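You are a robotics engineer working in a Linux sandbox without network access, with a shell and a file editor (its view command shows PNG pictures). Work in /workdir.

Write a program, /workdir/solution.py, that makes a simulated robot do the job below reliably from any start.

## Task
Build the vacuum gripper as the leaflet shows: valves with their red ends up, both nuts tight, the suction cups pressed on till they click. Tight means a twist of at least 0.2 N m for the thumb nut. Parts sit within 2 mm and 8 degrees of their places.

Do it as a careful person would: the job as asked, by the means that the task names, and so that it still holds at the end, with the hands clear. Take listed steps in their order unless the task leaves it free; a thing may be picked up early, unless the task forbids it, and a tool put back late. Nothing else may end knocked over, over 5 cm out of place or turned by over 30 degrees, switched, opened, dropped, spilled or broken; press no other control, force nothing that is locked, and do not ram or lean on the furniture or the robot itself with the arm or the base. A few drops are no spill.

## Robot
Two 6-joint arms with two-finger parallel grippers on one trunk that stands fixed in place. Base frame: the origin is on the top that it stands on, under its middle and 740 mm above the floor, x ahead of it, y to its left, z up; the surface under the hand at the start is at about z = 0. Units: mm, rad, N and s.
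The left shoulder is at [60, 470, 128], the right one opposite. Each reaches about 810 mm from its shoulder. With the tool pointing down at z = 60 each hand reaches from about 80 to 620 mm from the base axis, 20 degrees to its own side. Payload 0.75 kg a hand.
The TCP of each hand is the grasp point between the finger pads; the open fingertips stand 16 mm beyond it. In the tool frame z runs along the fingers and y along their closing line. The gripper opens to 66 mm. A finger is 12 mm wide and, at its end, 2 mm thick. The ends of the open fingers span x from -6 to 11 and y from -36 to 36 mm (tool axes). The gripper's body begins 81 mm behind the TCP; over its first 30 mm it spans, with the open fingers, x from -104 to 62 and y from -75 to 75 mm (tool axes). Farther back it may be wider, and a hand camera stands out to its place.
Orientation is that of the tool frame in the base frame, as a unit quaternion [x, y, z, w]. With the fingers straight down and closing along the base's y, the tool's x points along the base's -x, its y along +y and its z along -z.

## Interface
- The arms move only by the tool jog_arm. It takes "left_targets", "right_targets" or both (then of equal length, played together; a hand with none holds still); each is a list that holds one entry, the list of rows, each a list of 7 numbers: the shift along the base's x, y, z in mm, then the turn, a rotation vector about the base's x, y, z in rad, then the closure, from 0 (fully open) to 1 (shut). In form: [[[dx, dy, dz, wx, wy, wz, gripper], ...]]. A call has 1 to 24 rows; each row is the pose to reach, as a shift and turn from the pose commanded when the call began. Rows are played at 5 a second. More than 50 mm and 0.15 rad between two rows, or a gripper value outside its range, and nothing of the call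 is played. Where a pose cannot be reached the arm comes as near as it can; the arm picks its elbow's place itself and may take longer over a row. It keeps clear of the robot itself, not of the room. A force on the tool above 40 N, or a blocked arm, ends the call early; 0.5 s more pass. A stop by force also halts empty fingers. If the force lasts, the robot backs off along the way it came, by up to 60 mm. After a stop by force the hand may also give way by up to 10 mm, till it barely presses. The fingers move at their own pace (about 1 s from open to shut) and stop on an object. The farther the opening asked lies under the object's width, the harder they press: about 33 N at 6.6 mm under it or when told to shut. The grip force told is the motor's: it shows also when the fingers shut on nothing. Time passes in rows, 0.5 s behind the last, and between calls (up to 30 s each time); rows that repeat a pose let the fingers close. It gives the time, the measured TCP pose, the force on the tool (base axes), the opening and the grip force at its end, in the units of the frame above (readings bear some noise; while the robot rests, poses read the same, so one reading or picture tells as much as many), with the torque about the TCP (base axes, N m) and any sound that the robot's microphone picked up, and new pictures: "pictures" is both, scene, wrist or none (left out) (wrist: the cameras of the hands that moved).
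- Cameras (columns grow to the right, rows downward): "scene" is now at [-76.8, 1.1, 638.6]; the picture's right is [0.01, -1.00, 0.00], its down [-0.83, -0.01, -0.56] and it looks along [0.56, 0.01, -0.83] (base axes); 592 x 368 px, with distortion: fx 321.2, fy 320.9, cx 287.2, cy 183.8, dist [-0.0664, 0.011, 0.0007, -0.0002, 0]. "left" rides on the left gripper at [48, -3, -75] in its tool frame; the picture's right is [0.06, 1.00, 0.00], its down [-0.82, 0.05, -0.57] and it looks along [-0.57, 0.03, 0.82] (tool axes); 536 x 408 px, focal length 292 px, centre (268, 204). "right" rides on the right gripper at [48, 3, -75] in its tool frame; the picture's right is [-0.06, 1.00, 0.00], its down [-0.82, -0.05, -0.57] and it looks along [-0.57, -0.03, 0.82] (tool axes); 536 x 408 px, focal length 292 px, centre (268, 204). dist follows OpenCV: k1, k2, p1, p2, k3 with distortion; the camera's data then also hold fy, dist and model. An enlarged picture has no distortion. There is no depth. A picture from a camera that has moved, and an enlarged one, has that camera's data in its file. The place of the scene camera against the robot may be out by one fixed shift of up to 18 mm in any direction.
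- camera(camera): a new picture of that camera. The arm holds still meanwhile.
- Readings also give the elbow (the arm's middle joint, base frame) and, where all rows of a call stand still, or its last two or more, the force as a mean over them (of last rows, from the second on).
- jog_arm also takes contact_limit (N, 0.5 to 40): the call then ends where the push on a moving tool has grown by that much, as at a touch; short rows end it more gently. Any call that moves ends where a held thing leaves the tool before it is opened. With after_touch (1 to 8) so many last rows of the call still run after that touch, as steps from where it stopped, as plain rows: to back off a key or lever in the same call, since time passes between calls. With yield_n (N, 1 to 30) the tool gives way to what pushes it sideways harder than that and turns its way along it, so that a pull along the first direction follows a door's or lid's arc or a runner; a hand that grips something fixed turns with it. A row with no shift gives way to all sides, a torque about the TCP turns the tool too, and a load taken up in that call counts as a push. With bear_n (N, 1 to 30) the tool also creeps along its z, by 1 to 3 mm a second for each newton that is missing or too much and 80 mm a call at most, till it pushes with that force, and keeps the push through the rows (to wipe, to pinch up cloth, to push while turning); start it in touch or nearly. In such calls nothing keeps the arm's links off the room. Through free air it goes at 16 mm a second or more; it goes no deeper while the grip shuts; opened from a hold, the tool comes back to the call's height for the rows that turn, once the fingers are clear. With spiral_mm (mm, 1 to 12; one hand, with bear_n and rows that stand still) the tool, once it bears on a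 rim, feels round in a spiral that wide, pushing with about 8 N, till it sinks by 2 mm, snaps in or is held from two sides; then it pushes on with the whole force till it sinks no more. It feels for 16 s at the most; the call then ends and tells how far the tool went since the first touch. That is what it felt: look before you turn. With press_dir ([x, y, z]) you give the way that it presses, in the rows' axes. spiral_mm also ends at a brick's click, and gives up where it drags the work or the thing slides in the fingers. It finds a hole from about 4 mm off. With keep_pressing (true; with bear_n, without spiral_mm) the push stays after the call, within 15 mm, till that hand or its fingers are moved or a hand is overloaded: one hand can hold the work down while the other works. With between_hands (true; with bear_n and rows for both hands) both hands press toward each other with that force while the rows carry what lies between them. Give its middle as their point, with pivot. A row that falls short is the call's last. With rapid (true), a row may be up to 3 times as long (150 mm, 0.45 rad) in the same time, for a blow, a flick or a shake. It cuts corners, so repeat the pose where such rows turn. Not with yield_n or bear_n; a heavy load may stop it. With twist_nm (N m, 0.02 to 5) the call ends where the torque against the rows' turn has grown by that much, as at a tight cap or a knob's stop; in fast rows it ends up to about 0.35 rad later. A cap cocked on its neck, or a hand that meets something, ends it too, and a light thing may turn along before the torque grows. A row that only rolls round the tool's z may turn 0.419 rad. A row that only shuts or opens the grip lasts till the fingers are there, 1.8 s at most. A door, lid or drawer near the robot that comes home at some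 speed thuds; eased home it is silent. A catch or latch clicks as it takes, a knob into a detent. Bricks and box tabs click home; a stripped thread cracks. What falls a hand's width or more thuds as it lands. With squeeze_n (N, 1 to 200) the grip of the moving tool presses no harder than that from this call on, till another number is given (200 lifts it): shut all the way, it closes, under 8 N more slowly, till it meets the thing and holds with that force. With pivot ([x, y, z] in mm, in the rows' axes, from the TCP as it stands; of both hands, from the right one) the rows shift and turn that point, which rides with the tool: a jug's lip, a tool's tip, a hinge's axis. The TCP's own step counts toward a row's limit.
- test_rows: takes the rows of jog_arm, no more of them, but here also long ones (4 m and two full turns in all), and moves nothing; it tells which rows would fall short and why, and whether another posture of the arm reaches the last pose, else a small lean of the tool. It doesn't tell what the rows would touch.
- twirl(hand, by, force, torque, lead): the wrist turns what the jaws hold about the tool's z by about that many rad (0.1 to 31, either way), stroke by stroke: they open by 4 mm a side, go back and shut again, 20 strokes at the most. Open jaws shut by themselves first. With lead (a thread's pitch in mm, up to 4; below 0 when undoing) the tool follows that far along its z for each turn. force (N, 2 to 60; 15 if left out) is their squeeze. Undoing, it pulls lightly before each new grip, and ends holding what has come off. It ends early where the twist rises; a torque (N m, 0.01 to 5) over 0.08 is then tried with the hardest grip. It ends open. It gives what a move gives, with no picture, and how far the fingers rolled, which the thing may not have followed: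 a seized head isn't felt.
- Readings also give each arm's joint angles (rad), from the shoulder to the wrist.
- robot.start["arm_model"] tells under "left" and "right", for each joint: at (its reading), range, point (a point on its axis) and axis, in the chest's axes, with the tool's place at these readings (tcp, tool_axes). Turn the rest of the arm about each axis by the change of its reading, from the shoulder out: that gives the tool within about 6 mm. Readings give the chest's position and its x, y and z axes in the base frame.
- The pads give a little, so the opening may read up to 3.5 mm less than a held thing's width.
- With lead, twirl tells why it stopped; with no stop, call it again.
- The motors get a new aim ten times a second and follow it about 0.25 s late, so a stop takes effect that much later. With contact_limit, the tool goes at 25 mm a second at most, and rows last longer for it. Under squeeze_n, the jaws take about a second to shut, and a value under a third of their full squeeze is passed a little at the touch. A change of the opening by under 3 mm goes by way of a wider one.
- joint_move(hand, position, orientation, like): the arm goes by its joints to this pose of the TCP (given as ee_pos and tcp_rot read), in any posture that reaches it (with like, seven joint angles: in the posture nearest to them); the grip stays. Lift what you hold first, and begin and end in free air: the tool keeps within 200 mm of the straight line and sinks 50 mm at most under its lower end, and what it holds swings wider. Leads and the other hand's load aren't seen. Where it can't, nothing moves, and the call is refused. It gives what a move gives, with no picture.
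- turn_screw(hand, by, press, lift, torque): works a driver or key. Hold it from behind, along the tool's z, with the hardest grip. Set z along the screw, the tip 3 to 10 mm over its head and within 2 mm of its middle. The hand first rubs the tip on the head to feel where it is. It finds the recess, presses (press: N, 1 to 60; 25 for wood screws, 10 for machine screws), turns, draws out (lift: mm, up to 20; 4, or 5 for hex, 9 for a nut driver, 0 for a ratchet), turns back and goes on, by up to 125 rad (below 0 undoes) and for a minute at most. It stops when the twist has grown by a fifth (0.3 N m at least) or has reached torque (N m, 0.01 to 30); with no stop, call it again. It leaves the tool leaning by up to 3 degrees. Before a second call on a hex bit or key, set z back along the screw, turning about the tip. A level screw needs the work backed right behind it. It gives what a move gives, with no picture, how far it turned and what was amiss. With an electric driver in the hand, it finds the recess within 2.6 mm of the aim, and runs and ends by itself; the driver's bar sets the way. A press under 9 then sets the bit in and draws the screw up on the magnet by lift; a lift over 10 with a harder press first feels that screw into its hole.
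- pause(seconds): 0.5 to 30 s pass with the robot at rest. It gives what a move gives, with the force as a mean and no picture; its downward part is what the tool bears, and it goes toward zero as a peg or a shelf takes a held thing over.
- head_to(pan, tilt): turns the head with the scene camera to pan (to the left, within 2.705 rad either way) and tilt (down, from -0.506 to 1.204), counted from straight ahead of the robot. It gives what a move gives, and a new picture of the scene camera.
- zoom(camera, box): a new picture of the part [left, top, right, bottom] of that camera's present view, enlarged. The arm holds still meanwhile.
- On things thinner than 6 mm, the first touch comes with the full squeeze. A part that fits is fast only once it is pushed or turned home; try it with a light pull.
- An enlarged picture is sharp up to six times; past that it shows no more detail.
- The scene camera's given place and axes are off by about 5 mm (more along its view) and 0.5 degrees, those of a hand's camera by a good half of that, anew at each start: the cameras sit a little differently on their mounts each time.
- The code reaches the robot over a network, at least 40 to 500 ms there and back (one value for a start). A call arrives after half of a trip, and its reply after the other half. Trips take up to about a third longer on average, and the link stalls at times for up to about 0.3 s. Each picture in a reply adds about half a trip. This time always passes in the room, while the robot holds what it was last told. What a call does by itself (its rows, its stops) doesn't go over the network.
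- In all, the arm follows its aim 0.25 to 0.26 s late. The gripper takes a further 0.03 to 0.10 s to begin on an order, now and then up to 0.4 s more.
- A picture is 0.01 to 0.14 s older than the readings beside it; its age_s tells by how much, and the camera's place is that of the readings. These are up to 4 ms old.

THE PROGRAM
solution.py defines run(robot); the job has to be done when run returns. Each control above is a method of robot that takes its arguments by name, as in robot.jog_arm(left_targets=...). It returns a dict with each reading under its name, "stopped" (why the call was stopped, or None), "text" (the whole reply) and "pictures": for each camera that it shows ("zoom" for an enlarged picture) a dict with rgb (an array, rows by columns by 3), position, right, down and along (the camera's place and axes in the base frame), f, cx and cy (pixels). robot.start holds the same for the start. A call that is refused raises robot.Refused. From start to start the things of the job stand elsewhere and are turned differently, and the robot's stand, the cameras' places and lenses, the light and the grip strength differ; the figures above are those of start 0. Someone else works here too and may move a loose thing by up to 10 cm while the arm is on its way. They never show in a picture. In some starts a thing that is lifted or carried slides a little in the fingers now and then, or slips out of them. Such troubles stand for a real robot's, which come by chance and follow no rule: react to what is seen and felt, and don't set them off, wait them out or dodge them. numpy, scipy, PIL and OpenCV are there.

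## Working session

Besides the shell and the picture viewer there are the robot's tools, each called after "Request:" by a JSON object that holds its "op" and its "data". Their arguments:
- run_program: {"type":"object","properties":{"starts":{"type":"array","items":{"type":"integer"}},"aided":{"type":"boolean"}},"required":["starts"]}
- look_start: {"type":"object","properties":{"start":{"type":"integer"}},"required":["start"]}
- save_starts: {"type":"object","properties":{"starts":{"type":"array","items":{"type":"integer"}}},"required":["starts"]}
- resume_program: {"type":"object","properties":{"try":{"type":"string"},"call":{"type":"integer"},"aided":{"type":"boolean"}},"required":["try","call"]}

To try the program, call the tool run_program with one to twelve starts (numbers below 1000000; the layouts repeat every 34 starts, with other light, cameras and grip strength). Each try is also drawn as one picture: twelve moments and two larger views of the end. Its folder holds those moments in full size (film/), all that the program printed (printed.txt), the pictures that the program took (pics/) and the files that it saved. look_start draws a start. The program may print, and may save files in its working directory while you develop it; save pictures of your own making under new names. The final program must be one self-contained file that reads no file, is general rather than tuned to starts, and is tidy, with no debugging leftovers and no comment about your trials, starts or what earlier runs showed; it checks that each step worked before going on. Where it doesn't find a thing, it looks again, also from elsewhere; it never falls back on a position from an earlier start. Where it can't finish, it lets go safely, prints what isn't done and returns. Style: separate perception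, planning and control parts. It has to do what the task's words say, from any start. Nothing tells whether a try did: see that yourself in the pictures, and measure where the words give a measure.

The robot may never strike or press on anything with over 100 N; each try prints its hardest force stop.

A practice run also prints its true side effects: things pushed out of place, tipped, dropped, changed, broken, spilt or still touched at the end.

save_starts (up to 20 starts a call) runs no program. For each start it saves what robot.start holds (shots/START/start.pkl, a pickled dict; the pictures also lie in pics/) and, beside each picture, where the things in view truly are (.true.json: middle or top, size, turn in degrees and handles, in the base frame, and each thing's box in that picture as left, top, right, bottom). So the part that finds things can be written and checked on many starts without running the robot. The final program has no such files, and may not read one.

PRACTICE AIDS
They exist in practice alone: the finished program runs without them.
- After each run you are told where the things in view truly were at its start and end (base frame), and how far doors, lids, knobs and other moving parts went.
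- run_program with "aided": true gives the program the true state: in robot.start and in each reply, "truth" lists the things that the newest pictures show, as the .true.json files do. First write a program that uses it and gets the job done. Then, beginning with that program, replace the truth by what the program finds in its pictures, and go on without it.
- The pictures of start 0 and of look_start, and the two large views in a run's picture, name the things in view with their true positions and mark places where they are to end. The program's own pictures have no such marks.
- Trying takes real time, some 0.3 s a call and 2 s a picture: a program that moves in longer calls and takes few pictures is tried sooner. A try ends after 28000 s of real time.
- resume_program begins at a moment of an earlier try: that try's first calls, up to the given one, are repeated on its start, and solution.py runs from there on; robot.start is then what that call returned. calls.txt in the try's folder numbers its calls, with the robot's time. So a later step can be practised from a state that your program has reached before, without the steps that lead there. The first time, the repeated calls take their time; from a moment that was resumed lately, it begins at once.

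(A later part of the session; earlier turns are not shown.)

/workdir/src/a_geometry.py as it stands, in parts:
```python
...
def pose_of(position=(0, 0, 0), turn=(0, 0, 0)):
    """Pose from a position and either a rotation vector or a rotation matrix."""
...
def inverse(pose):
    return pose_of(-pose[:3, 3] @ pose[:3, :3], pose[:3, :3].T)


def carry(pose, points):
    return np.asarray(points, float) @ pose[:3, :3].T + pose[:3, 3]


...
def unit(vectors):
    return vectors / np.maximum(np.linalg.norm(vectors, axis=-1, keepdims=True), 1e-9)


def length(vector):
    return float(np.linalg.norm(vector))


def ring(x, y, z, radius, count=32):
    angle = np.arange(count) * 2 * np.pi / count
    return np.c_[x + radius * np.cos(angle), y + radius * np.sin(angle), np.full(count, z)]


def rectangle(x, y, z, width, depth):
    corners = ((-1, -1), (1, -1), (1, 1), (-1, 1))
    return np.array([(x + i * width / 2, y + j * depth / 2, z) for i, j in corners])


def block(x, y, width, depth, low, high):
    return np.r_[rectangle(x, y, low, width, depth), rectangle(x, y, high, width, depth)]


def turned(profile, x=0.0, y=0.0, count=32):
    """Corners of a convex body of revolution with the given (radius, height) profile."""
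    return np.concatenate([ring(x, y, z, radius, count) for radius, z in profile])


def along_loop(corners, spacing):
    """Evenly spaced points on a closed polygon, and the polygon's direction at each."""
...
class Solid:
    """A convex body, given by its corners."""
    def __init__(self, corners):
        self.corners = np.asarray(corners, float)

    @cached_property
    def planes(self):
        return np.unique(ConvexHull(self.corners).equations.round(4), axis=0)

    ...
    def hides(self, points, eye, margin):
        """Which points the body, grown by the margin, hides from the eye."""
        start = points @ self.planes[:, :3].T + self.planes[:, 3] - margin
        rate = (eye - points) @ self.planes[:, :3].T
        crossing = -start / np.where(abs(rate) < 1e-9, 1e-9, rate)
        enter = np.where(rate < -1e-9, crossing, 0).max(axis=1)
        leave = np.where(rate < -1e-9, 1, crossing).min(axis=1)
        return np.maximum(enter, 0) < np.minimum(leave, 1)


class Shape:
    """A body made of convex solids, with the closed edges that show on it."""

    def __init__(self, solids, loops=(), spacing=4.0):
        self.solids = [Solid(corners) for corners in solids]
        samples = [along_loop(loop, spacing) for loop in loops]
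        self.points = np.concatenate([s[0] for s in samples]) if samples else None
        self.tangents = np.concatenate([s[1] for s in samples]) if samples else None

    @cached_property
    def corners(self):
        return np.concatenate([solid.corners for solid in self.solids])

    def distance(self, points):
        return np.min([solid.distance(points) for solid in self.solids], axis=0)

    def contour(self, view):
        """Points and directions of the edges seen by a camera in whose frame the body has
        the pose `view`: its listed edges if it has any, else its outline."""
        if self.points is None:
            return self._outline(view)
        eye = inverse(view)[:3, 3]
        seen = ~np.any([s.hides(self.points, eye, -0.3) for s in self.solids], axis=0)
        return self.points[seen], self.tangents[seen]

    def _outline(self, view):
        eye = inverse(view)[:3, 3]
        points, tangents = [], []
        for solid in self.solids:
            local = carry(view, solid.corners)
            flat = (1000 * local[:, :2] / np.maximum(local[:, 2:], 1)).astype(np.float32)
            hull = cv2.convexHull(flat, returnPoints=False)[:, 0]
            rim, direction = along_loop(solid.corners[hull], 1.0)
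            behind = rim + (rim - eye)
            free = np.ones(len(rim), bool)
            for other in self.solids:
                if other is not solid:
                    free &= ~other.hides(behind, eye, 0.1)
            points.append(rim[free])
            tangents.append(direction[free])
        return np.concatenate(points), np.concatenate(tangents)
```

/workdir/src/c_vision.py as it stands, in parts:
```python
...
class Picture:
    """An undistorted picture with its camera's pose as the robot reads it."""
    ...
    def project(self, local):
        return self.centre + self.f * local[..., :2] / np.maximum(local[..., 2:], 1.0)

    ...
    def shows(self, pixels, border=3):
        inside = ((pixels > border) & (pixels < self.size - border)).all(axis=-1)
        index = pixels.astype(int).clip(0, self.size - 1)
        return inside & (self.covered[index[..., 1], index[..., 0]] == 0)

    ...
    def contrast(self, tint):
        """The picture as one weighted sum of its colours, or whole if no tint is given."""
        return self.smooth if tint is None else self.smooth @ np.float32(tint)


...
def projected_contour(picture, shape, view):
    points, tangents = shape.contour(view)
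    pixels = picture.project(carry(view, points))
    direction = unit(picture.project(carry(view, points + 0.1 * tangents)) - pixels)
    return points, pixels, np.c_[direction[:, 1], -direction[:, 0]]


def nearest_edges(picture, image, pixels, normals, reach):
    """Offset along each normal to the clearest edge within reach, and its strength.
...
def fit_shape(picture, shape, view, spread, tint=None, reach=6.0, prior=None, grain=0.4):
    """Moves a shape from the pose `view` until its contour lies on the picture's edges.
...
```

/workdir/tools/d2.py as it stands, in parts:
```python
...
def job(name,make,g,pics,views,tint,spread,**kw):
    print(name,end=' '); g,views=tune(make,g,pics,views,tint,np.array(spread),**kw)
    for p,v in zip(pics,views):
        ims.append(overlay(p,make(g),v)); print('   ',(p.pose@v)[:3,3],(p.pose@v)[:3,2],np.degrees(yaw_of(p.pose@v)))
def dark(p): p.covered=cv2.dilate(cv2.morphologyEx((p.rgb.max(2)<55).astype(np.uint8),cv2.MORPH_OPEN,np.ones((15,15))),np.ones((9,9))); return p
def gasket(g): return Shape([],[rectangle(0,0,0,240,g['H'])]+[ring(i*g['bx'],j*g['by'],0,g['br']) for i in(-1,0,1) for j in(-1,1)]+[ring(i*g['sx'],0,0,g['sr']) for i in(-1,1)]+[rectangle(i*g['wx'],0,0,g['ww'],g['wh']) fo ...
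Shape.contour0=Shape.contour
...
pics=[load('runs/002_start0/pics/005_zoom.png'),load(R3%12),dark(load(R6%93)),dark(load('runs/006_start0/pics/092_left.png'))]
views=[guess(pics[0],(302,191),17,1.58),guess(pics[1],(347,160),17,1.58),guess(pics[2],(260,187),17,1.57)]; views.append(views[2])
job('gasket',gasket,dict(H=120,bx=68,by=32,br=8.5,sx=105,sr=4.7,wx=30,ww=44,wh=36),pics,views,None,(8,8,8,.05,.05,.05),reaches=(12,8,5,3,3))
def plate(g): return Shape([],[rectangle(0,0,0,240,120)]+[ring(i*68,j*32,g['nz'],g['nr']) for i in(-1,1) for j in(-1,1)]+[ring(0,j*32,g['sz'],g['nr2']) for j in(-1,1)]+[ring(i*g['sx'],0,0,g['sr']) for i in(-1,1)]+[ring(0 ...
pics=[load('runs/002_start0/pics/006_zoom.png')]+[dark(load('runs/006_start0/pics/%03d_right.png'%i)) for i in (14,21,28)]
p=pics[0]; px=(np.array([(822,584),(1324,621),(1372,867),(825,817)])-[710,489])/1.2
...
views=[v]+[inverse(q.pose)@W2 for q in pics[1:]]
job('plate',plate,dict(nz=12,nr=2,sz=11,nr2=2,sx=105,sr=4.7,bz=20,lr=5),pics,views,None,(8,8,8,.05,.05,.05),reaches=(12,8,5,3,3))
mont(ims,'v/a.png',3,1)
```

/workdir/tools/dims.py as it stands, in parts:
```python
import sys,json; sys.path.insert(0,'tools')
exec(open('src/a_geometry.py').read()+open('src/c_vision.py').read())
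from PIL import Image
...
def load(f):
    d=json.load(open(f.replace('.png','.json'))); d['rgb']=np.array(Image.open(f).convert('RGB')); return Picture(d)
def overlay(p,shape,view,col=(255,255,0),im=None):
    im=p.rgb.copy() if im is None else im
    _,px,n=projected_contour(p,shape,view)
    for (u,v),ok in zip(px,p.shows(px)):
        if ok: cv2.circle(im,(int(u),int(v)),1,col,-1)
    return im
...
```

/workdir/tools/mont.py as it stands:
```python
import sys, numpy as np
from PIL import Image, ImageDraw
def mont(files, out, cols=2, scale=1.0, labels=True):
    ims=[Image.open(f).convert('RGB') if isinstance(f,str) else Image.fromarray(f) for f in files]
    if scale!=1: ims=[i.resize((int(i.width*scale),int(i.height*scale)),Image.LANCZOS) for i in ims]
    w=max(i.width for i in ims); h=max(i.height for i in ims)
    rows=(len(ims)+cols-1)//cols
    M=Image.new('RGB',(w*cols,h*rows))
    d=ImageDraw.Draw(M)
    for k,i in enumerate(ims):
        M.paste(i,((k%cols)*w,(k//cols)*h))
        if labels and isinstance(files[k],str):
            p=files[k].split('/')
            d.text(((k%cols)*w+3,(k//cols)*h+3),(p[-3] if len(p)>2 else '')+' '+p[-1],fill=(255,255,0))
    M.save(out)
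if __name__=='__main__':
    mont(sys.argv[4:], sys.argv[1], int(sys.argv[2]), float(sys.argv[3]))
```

View /workdir/v/a.png

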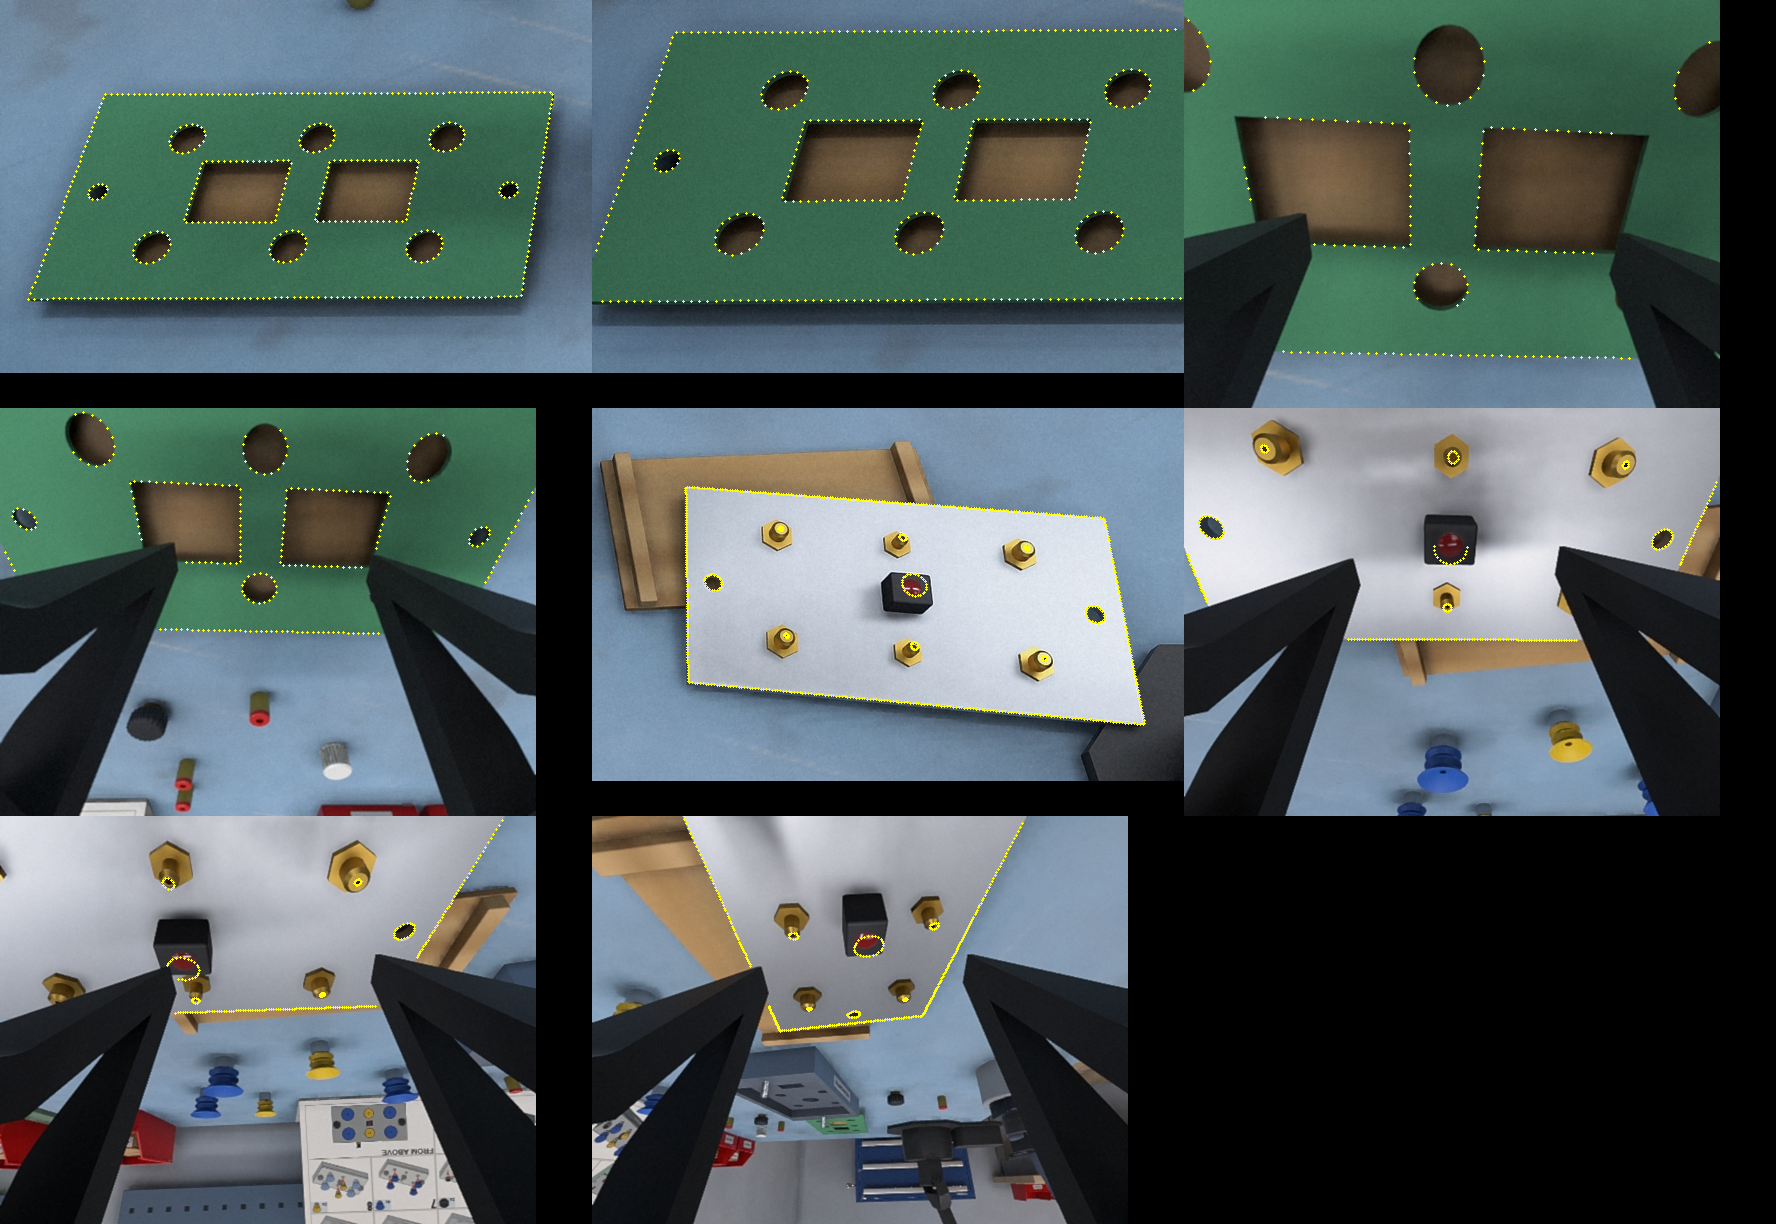

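```bash
cd /workdir; python3 - <<'EOF'
s=open('src/a_geometry.py').read()
i=s.index('class Shape:')
s=s[:i]+'''class Shape:
    """A body as a camera sees it.

    Its contour is the joint outline of the convex `solids` and the closed edges in `loops`.
    The convex `bulk` gives no contour, but hides what lies behind it.
    """

    def __init__(self, solids=(), loops=(), bulk=(), spacing=1.0):
        self.outlined = [Solid(corners) for corners in solids]
        self.solids = self.outlined + [Solid(corners) for corners in bulk]
        self.spacing = spacing
        self.edges = [along_loop(loop, spacing) for loop in loops]

    def distance(self, points):
        return np.min([solid.distance(points) for solid in self.solids], axis=0)

    def contour(self, view):
        """Points and directions of the contour, if the body has the pose `view` in the
        camera's frame. An outline runs clockwise in the picture."""
        eye = inverse(view)[:3, 3]
        pieces = self.edges + [self._outline(solid, view, eye) for solid in self.outlined]
        points, tangents = (np.concatenate(column) for column in zip(*pieces))
        seen = carry(view, points)[:, 2] > 10
        for solid in self.solids:
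            seen &= ~solid.hides(points, eye, -0.3)
        return points[seen], tangents[seen]

    def _outline(self, solid, view, eye):
        local = carry(view, solid.corners)
        flat = (1000 * local[:, :2] / np.maximum(local[:, 2:], 1)).astype(np.float32)
        hull = cv2.convexHull(flat, returnPoints=False)[:, 0]
        points, tangents = along_loop(solid.corners[hull], self.spacing)
        free = np.ones(len(points), bool)
        for other in self.outlined:
            if other is not solid and length(other.middle - solid.middle) < 25:
                free &= ~other.hides(2 * points - eye, eye, 0.1)
        return points[free], tangents[free]
'''
s=s.replace('''        self.corners = np.asarray(corners, float)
''','''        self.corners = np.asarray(corners, float)
        self.middle = self.corners.mean(axis=0)
        self.radius = np.linalg.norm(self.corners - self.middle, axis=1).max()
''')
s=s.replace('''        start = points @ self.planes[:, :3].T + self.planes[:, 3] - margin
        rate = (eye - points) @ self.planes[:, :3].T
''','''        sight = unit(points - eye)
        hidden = np.linalg.norm(np.cross(sight, self.middle - eye), axis=1) < self.radius + 1
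        start = points[hidden] @ self.planes[:, :3].T + self.planes[:, 3] - margin
        rate = (eye - points[hidden]) @ self.planes[:, :3].T
''').replace('''        return np.maximum(enter, 0) < np.minimum(leave, 1)
''','''        hidden[hidden] = np.maximum(enter, 0) < np.minimum(leave, 1)
        return hidden
''')
open('src/a_geometry.py','w').write(s)
s=open('tools/d2.py').read()
i=s.index('def gasket'); j=s.index("pics=[load('runs/002_start0/pics/006")
s=s[:i]+'''def hexa(x,y,r,h): return np.r_[ring(0,0,0,r,6),ring(0,0,h,r,6)][:,[1,0,2]]+[x,y,0]
def plate(g):
    so=[]
    for i in(-1,0,1):
      for j in(-1,1):
        k='L' if i else 'S'
        so+=[hexa(i*68,j*32,g['h'+k],g['hz']),turned([(g['r'+k],g['hz']),(g['r'+k],g['nz']-1.8),(g['r'+k]-1.8,g['nz'])],i*68,j*32,12)]
    so.append(np.r_[block(0,0,g['bw']-1.5,g['bh']-1.5,0,g['bz']),block(0,0,g['bw'],g['bh']-1.5,.7,g['bz']-.7),block(0,0,g['bw']-1.5,g['bh'],.7,g['bz']-.7)])
    return Shape(so,[rectangle(0,0,0,240,120)]+[ring(i*105,0,0,4.8) for i in(-1,1)],spacing=2)
'''+s[j:]
s=s.replace("dict(nz=12,nr=2,sz=11,nr2=2,sx=105,sr=4.7,bz=20,lr=5)","dict(nz=12,hL=10.4,hS=8.4,hz=2,rL=5.2,rS=3.7,bw=22,bh=18,bz=20)").replace("for i in (14,21,28)]","for i in (14,21,28)]+[load(R6%i) for i in (15,22,29)]")
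s=s.replace("def dark(p): p.covered","def dark(p): return p\ndef dark2(p): p.covered")
s=s.replace("job('plate'","views[4:]=[fit_shape(pics[i],plate(dict(nz=12,hL=10.4,hS=8.4,hz=2,rL=5.2,rS=3.7,bw=22,bh=18,bz=20)),views[i],(8,8,8,.05,.05,.05),None,14).view for i in (1,2,3)]\njob('plate'").replace("(12,8,5,3,3)","(8,4,3)")
open('tools/d2.py','w').write(s)
EOF
cat > tools/d3.py <<'EOF'
exec(open('tools/dims.py').read())
from scipy.optimize import least_squares
import glob
np.set_printoptions(precision=2,suppress=True)
def mount(sg):
    r=np.array([-sg*.06,1,0]); a=np.array([-.57,-sg*.03,.82]); return r,a
d=json.load(open('runs/005_start0/pics/004_zoom.json'))
import pickle
log=pickle.load(open('runs/005_start0/log.pkl','rb'))
obs=[]; last=None
for n,kw,r in log:
    if 'right_ee_pos' in r: last=r
    if n in('zoom','camera') and kw['camera']=='right' and len(obs)<6:
        p=Picture(list(r['pictures'].values())[0]); tool=pose_of(last['right_ee_pos'],Rotation.from_quat(last['right_tcp_rot']).as_matrix())
        obs.append((p,last['right_gripper_width'],inverse(tool)@p.pose))
M=obs[0][2]; print(M)
def fingers(g,w):
    so=[]
    for s in(-1,1):
        so.append(np.array([(g['x0'],0,16),(-6,0,16),(g['x0'],g['t'],16),(-6,g['t'],16),(g['x1'],g['i'],-30),(g['x2'],g['i'],-30),(g['x1'],g['o'],-30),(g['x2'],g['o'],-30)])*[1,s,1]+[0,s*(w/2+g['gap']),0])
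    return Shape(so)
g=dict(x0=6,t=2,x1=21,x2=-18,i=2,o=17,gap=0); keys=list(g); V=inverse(M)
obs=[o for o in obs if o[1]>5]
for p,w,_ in obs:
    p.covered[int(p.project(carry(V,[10,0,-8]))[1]):]=0
for reach in (25,15,10,6,4,3,3):
    Ms=[]
    for p,w,_ in obs:
        X,px,n=projected_contour(p,fingers(g,w),V); o,s=nearest_edges(p,p.contrast((-.33,-.33,-.33)),px,n,reach); ok=(s>5)&p.shows(px)&(X[:,2]>-22)
        Ms.append((px[ok],(px+o[:,None]*n)[ok]))
    def f(x):
        gg={k:g[k]+x[i] for i,k in enumerate(keys)}; out=[]
        for (p,w,_),m in zip(obs,Ms):
            _,px,n=projected_contour(p,fingers(gg,w),V@pose_of(x[-3:])); j=np.linalg.norm(m[0][:,None]-px[None],axis=2).argmin(1); out.append(((m[1]-px[j])*n[j]).sum(1))
        return np.concatenate(out)
    n=len(keys)+3; x=np.zeros(n)
    for _ in range(3):
        r=f(x); Jm=np.stack([(f(x+np.eye(n)[i]*.1)-f(x-np.eye(n)[i]*.1))/.2 for i in range(n)],1); w=1/(1+(r/(reach/4))**2); x-=np.linalg.solve(Jm.T@(Jm*w[:,None])+np.eye(n)*.3,Jm.T@(w*r))
    g={k:g[k]+x[i] for i,k in enumerate(keys)}; V=V@pose_of(x[-3:])
print({k:round(float(v),2) for k,v in g.items()},np.median(abs(r)),inverse(V)[:3,3])
mont([overlay(p,fingers(g,w),V) for p,w,_ in obs],'v/b.png',3,1)
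EOF
time python3 tools/d2.py & python3 tools/d3.py; wait; python3 tools/mont.py v/a.png 1 0.9 v/a.png v/b.png
```

```text
[[ -0.06  -0.82  -0.57  47.71]
 [  1.    -0.05  -0.03   1.6 ]
 [  0.    -0.57   0.82 -75.72]
 [  0.     0.     0.     1.  ]]
{'x0': 3.98, 't': 1.77, 'x1': 11.13, 'x2': -23.05, 'i': 4.79, 'o': 27.23, 'gap': -0.06} 0.2992566666872041 [ 42.16   1.26 -71.47]
[[   0.12   -0.99   -0.08  202.44]
 [   0.99    0.12    0.07 -298.46]
 [  -0.06   -0.09    0.99   15.22]
 [   0.      0.      0.      1.  ]]
plate {'nz': 12.22, 'hL': 9.46, 'hS': 7.98, 'hz': 2.97, 'rL': 5.11, 'rS': 3.48, 'bw': 21.71, 'bh': 17.6, 'bz': 18.01} med 0.26
    [ 200.82 -297.82   17.7 ] [-0.09  0.07  0.99] 83.18129289181093
    [ 192.62 -289.15   18.12] [-0.07  0.12  0.99] 82.87600358639844
    [ 187.54 -288.09   21.52] [-0.1   0.06  0.99] 83.32425995728286
    [ 185.74 -289.61   19.19] [-0.1   0.05  0.99] 83.63505694911207
    [ 187.53 -287.95   21.3 ] [-0.09  0.06  0.99] 83.6045704543811
    [ 187.58 -288.19   21.51] [-0.1   0.06  0.99] 83.3540790578044
    [ 185.79 -289.79   19.44] [-0.1   0.05  0.99] 83.60232124894533
real	0m54.869s
user	0m49.878s
sys	0m5.270s
```

View /workdir/v/a.png

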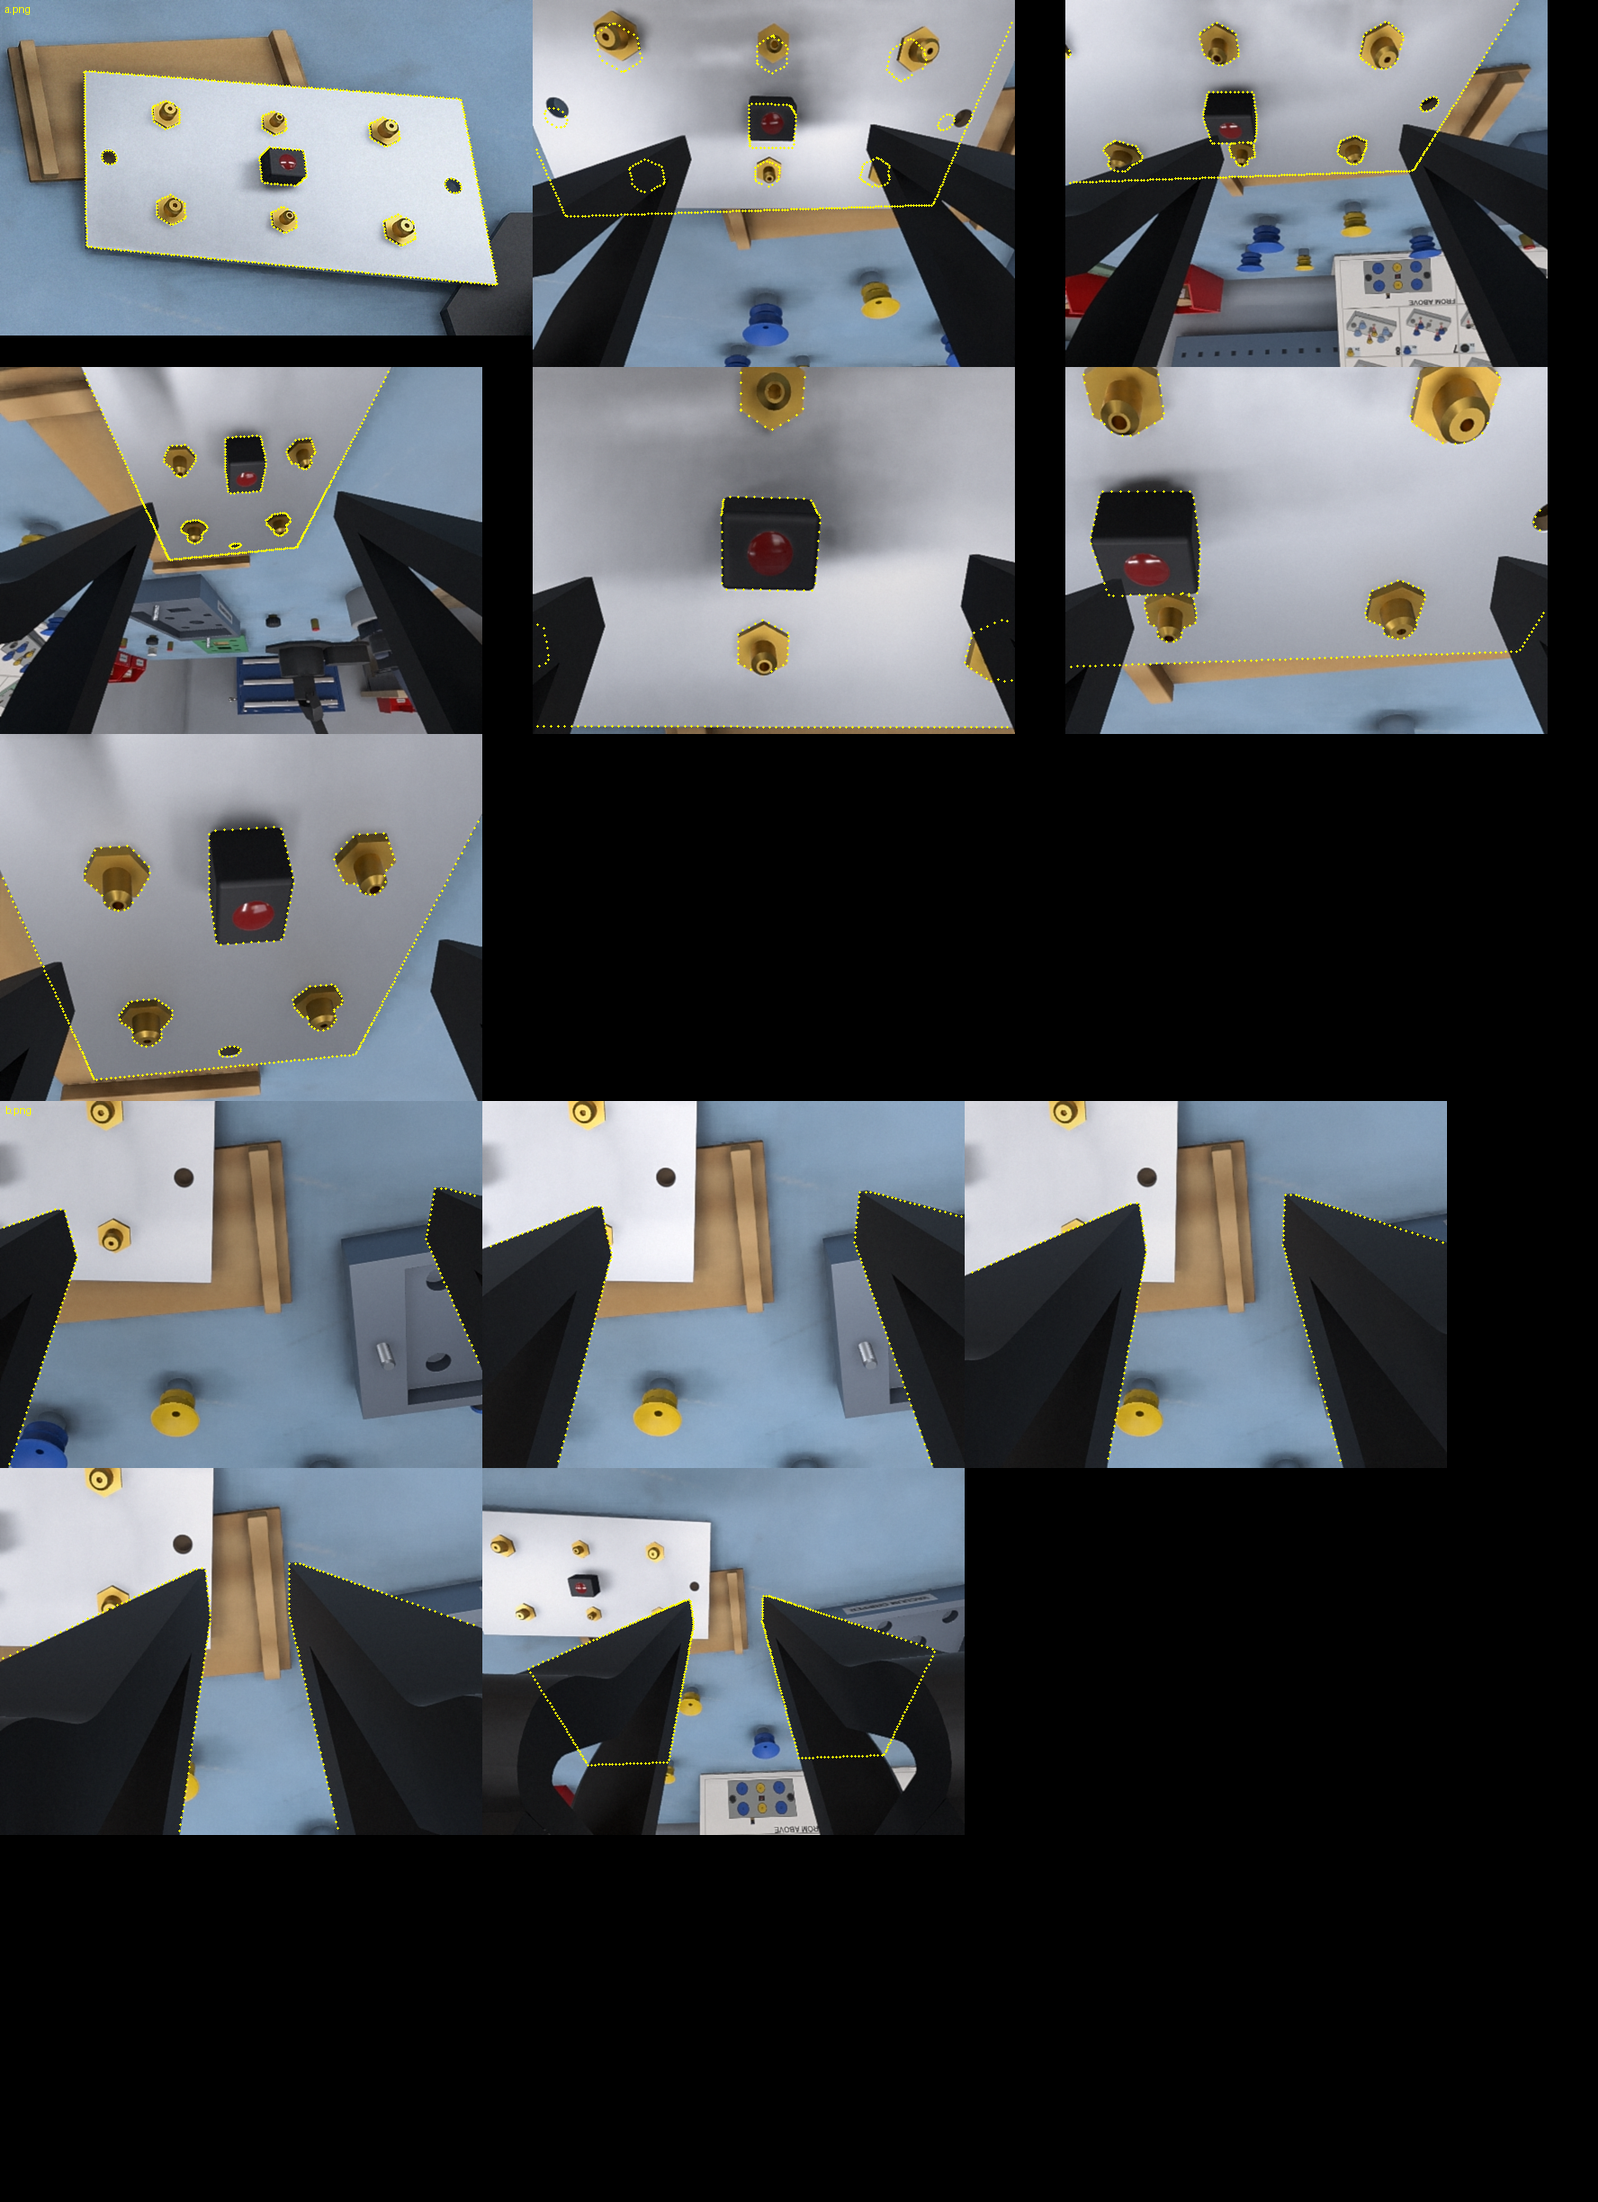

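```bash
cd /workdir; ls; cat src/a_geometry.py
```

```text
exp.py
lab.py
pics
runs
shots
solution.py
src
start0
tools
v
"""Builds the vacuum gripper of the leaflet with two arms.

The file has four parts: geometry and part models, perception, planning and control.
Lengths are in mm and angles in rad; a pose is a 4 x 4 matrix.
"""
import itertools
from dataclasses import dataclass, field
from functools import cached_property

import cv2
import numpy as np
from scipy.optimize import least_squares
from scipy.spatial import ConvexHull
from scipy.spatial.transform import Rotation

cv2.setNumThreads(1)

# ======================================================================================
# Geometry
# ======================================================================================

UP = np.array([0.0, 0.0, 1.0])


def pose_of(position=(0, 0, 0), turn=(0, 0, 0)):
    """Pose from a position and either a rotation vector or a rotation matrix."""
    turn = np.asarray(turn, float)
    pose = np.eye(4)
    pose[:3, :3] = turn if turn.ndim == 2 else cv2.Rodrigues(turn)[0]
    pose[:3, 3] = position
    return pose


def upright(x, y, z=0.0, yaw=0.0):
    return pose_of((x, y, z), (0, 0, yaw))


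def inverse(pose):
    return pose_of(-pose[:3, 3] @ pose[:3, :3], pose[:3, :3].T)


def carry(pose, points):
    return np.asarray(points, float) @ pose[:3, :3].T + pose[:3, 3]


def shifted(pose, shift):
    return pose_of(shift) @ pose


def turn_about(point, turn):
    return pose_of(point, turn) @ pose_of(-np.asarray(point, float))


def turn_vector(matrix):
    return Rotation.from_matrix(matrix[:3, :3]).as_rotvec()


def difference(pose, origin):
    """Shift and turn, in the common frame, that lead from origin to pose."""
    return np.r_[pose[:3, 3] - origin[:3, 3], turn_vector(pose[:3, :3] @ origin[:3, :3].T)]


def yaw_of(pose):
    return float(np.arctan2(pose[1, 0], pose[0, 0]))


def lean_of(pose):
    return float(np.arccos(np.clip(pose[2, 2], -1, 1)))


def levelled(pose, z=0.0):
    return upright(pose[0, 3], pose[1, 3], z, yaw_of(pose))


def wrap(angle, period=2 * np.pi):
    return (angle + period / 2) % period - period / 2


def unit(vectors):
    return vectors / np.maximum(np.linalg.norm(vectors, axis=-1, keepdims=True), 1e-9)


def length(vector):
    return float(np.linalg.norm(vector))


def ring(x, y, z, radius, count=32):
    angle = np.arange(count) * 2 * np.pi / count
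    return np.c_[x + radius * np.cos(angle), y + radius * np.sin(angle), np.full(count, z)]


def rectangle(x, y, z, width, depth):
    corners = ((-1, -1), (1, -1), (1, 1), (-1, 1))
    return np.array([(x + i * width / 2, y + j * depth / 2, z) for i, j in corners])


def block(x, y, width, depth, low, high):
    return np.r_[rectangle(x, y, low, width, depth), rectangle(x, y, high, width, depth)]


def turned(profile, x=0.0, y=0.0, count=32):
    """Corners of a convex body of revolution with the given (radius, height) profile."""
    return np.concatenate([ring(x, y, z, radius, count) for radius, z in profile])


def along_loop(corners, spacing):
    """Evenly spaced points on a closed polygon, and the polygon's direction at each."""
    sides = np.roll(corners, -1, axis=0) - corners
    ends = np.cumsum(np.linalg.norm(sides, axis=1))
    count = max(12, int(ends[-1] / spacing))
    way = (np.arange(count) + 0.5) * ends[-1] / count
    side = np.searchsorted(ends, way)
    direction = unit(sides[side])
    return corners[side] + sides[side] - direction * (ends[side] - way)[:, None], direction


class Solid:
    """A convex body, given by its corners."""

    def __init__(self, corners):
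        self.corners = np.asarray(corners, float)
        self.middle = self.corners.mean(axis=0)
        self.radius = np.linalg.norm(self.corners - self.middle, axis=1).max()

    @cached_property
    def planes(self):
        return np.unique(ConvexHull(self.corners).equations.round(4), axis=0)

    def distance(self, points):
        """Signed distance of the points from the body; a little short beside its edges."""
        return (points @ self.planes[:, :3].T + self.planes[:, 3]).max(axis=1)

    def hides(self, points, eye, margin):
        """Which points the body, grown by the margin, hides from the eye."""
        sight = unit(points - eye)
        hidden = np.linalg.norm(np.cross(sight, self.middle - eye), axis=1) < self.radius + 1
        start = points[hidden] @ self.planes[:, :3].T + self.planes[:, 3] - margin
        rate = (eye - points[hidden]) @ self.planes[:, :3].T
        crossing = -start / np.where(abs(rate) < 1e-9, 1e-9, rate)
        enter = np.where(rate < -1e-9, crossing, 0).max(axis=1)
        leave = np.where(rate < -1e-9, 1, crossing).min(axis=1)
        hidden[hidden] = np.maximum(enter, 0) < np.minimum(leave, 1)
        return hidden


class Shape:
    """A body as a camera sees it.

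    Its contour is the joint outline of the convex `solids` and the closed edges in `loops`.
    The convex `bulk` gives no contour, but hides what lies behind it.
    """

    def __init__(self, solids=(), loops=(), bulk=(), spacing=1.0):
        self.outlined = [Solid(corners) for corners in solids]
        self.solids = self.outlined + [Solid(corners) for corners in bulk]
        self.spacing = spacing
        self.edges = [along_loop(loop, spacing) for loop in loops]

    def distance(self, points):
        return np.min([solid.distance(points) for solid in self.solids], axis=0)

    def contour(self, view):
        """Points and directions of the contour, if the body has the pose `view` in the
        camera's frame. An outline runs clockwise in the picture."""
        eye = inverse(view)[:3, 3]
        pieces = self.edges + [self._outline(solid, view, eye) for solid in self.outlined]
        points, tangents = (np.concatenate(column) for column in zip(*pieces))
        seen = carry(view, points)[:, 2] > 10
        for solid in self.solids:
            seen &= ~solid.hides(points, eye, -0.3)
        return points[seen], tangents[seen]

    def _outline(self, solid, view, eye):
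        local = carry(view, solid.corners)
        flat = (1000 * local[:, :2] / np.maximum(local[:, 2:], 1)).astype(np.float32)
        hull = cv2.convexHull(flat, returnPoints=False)[:, 0]
        points, tangents = along_loop(solid.corners[hull], self.spacing)
        free = np.ones(len(points), bool)
        for other in self.outlined:
            if other is not solid and length(other.middle - solid.middle) < 25:
                free &= ~other.hides(2 * points - eye, eye, 0.1)
        return points[free], tangents[free]
```

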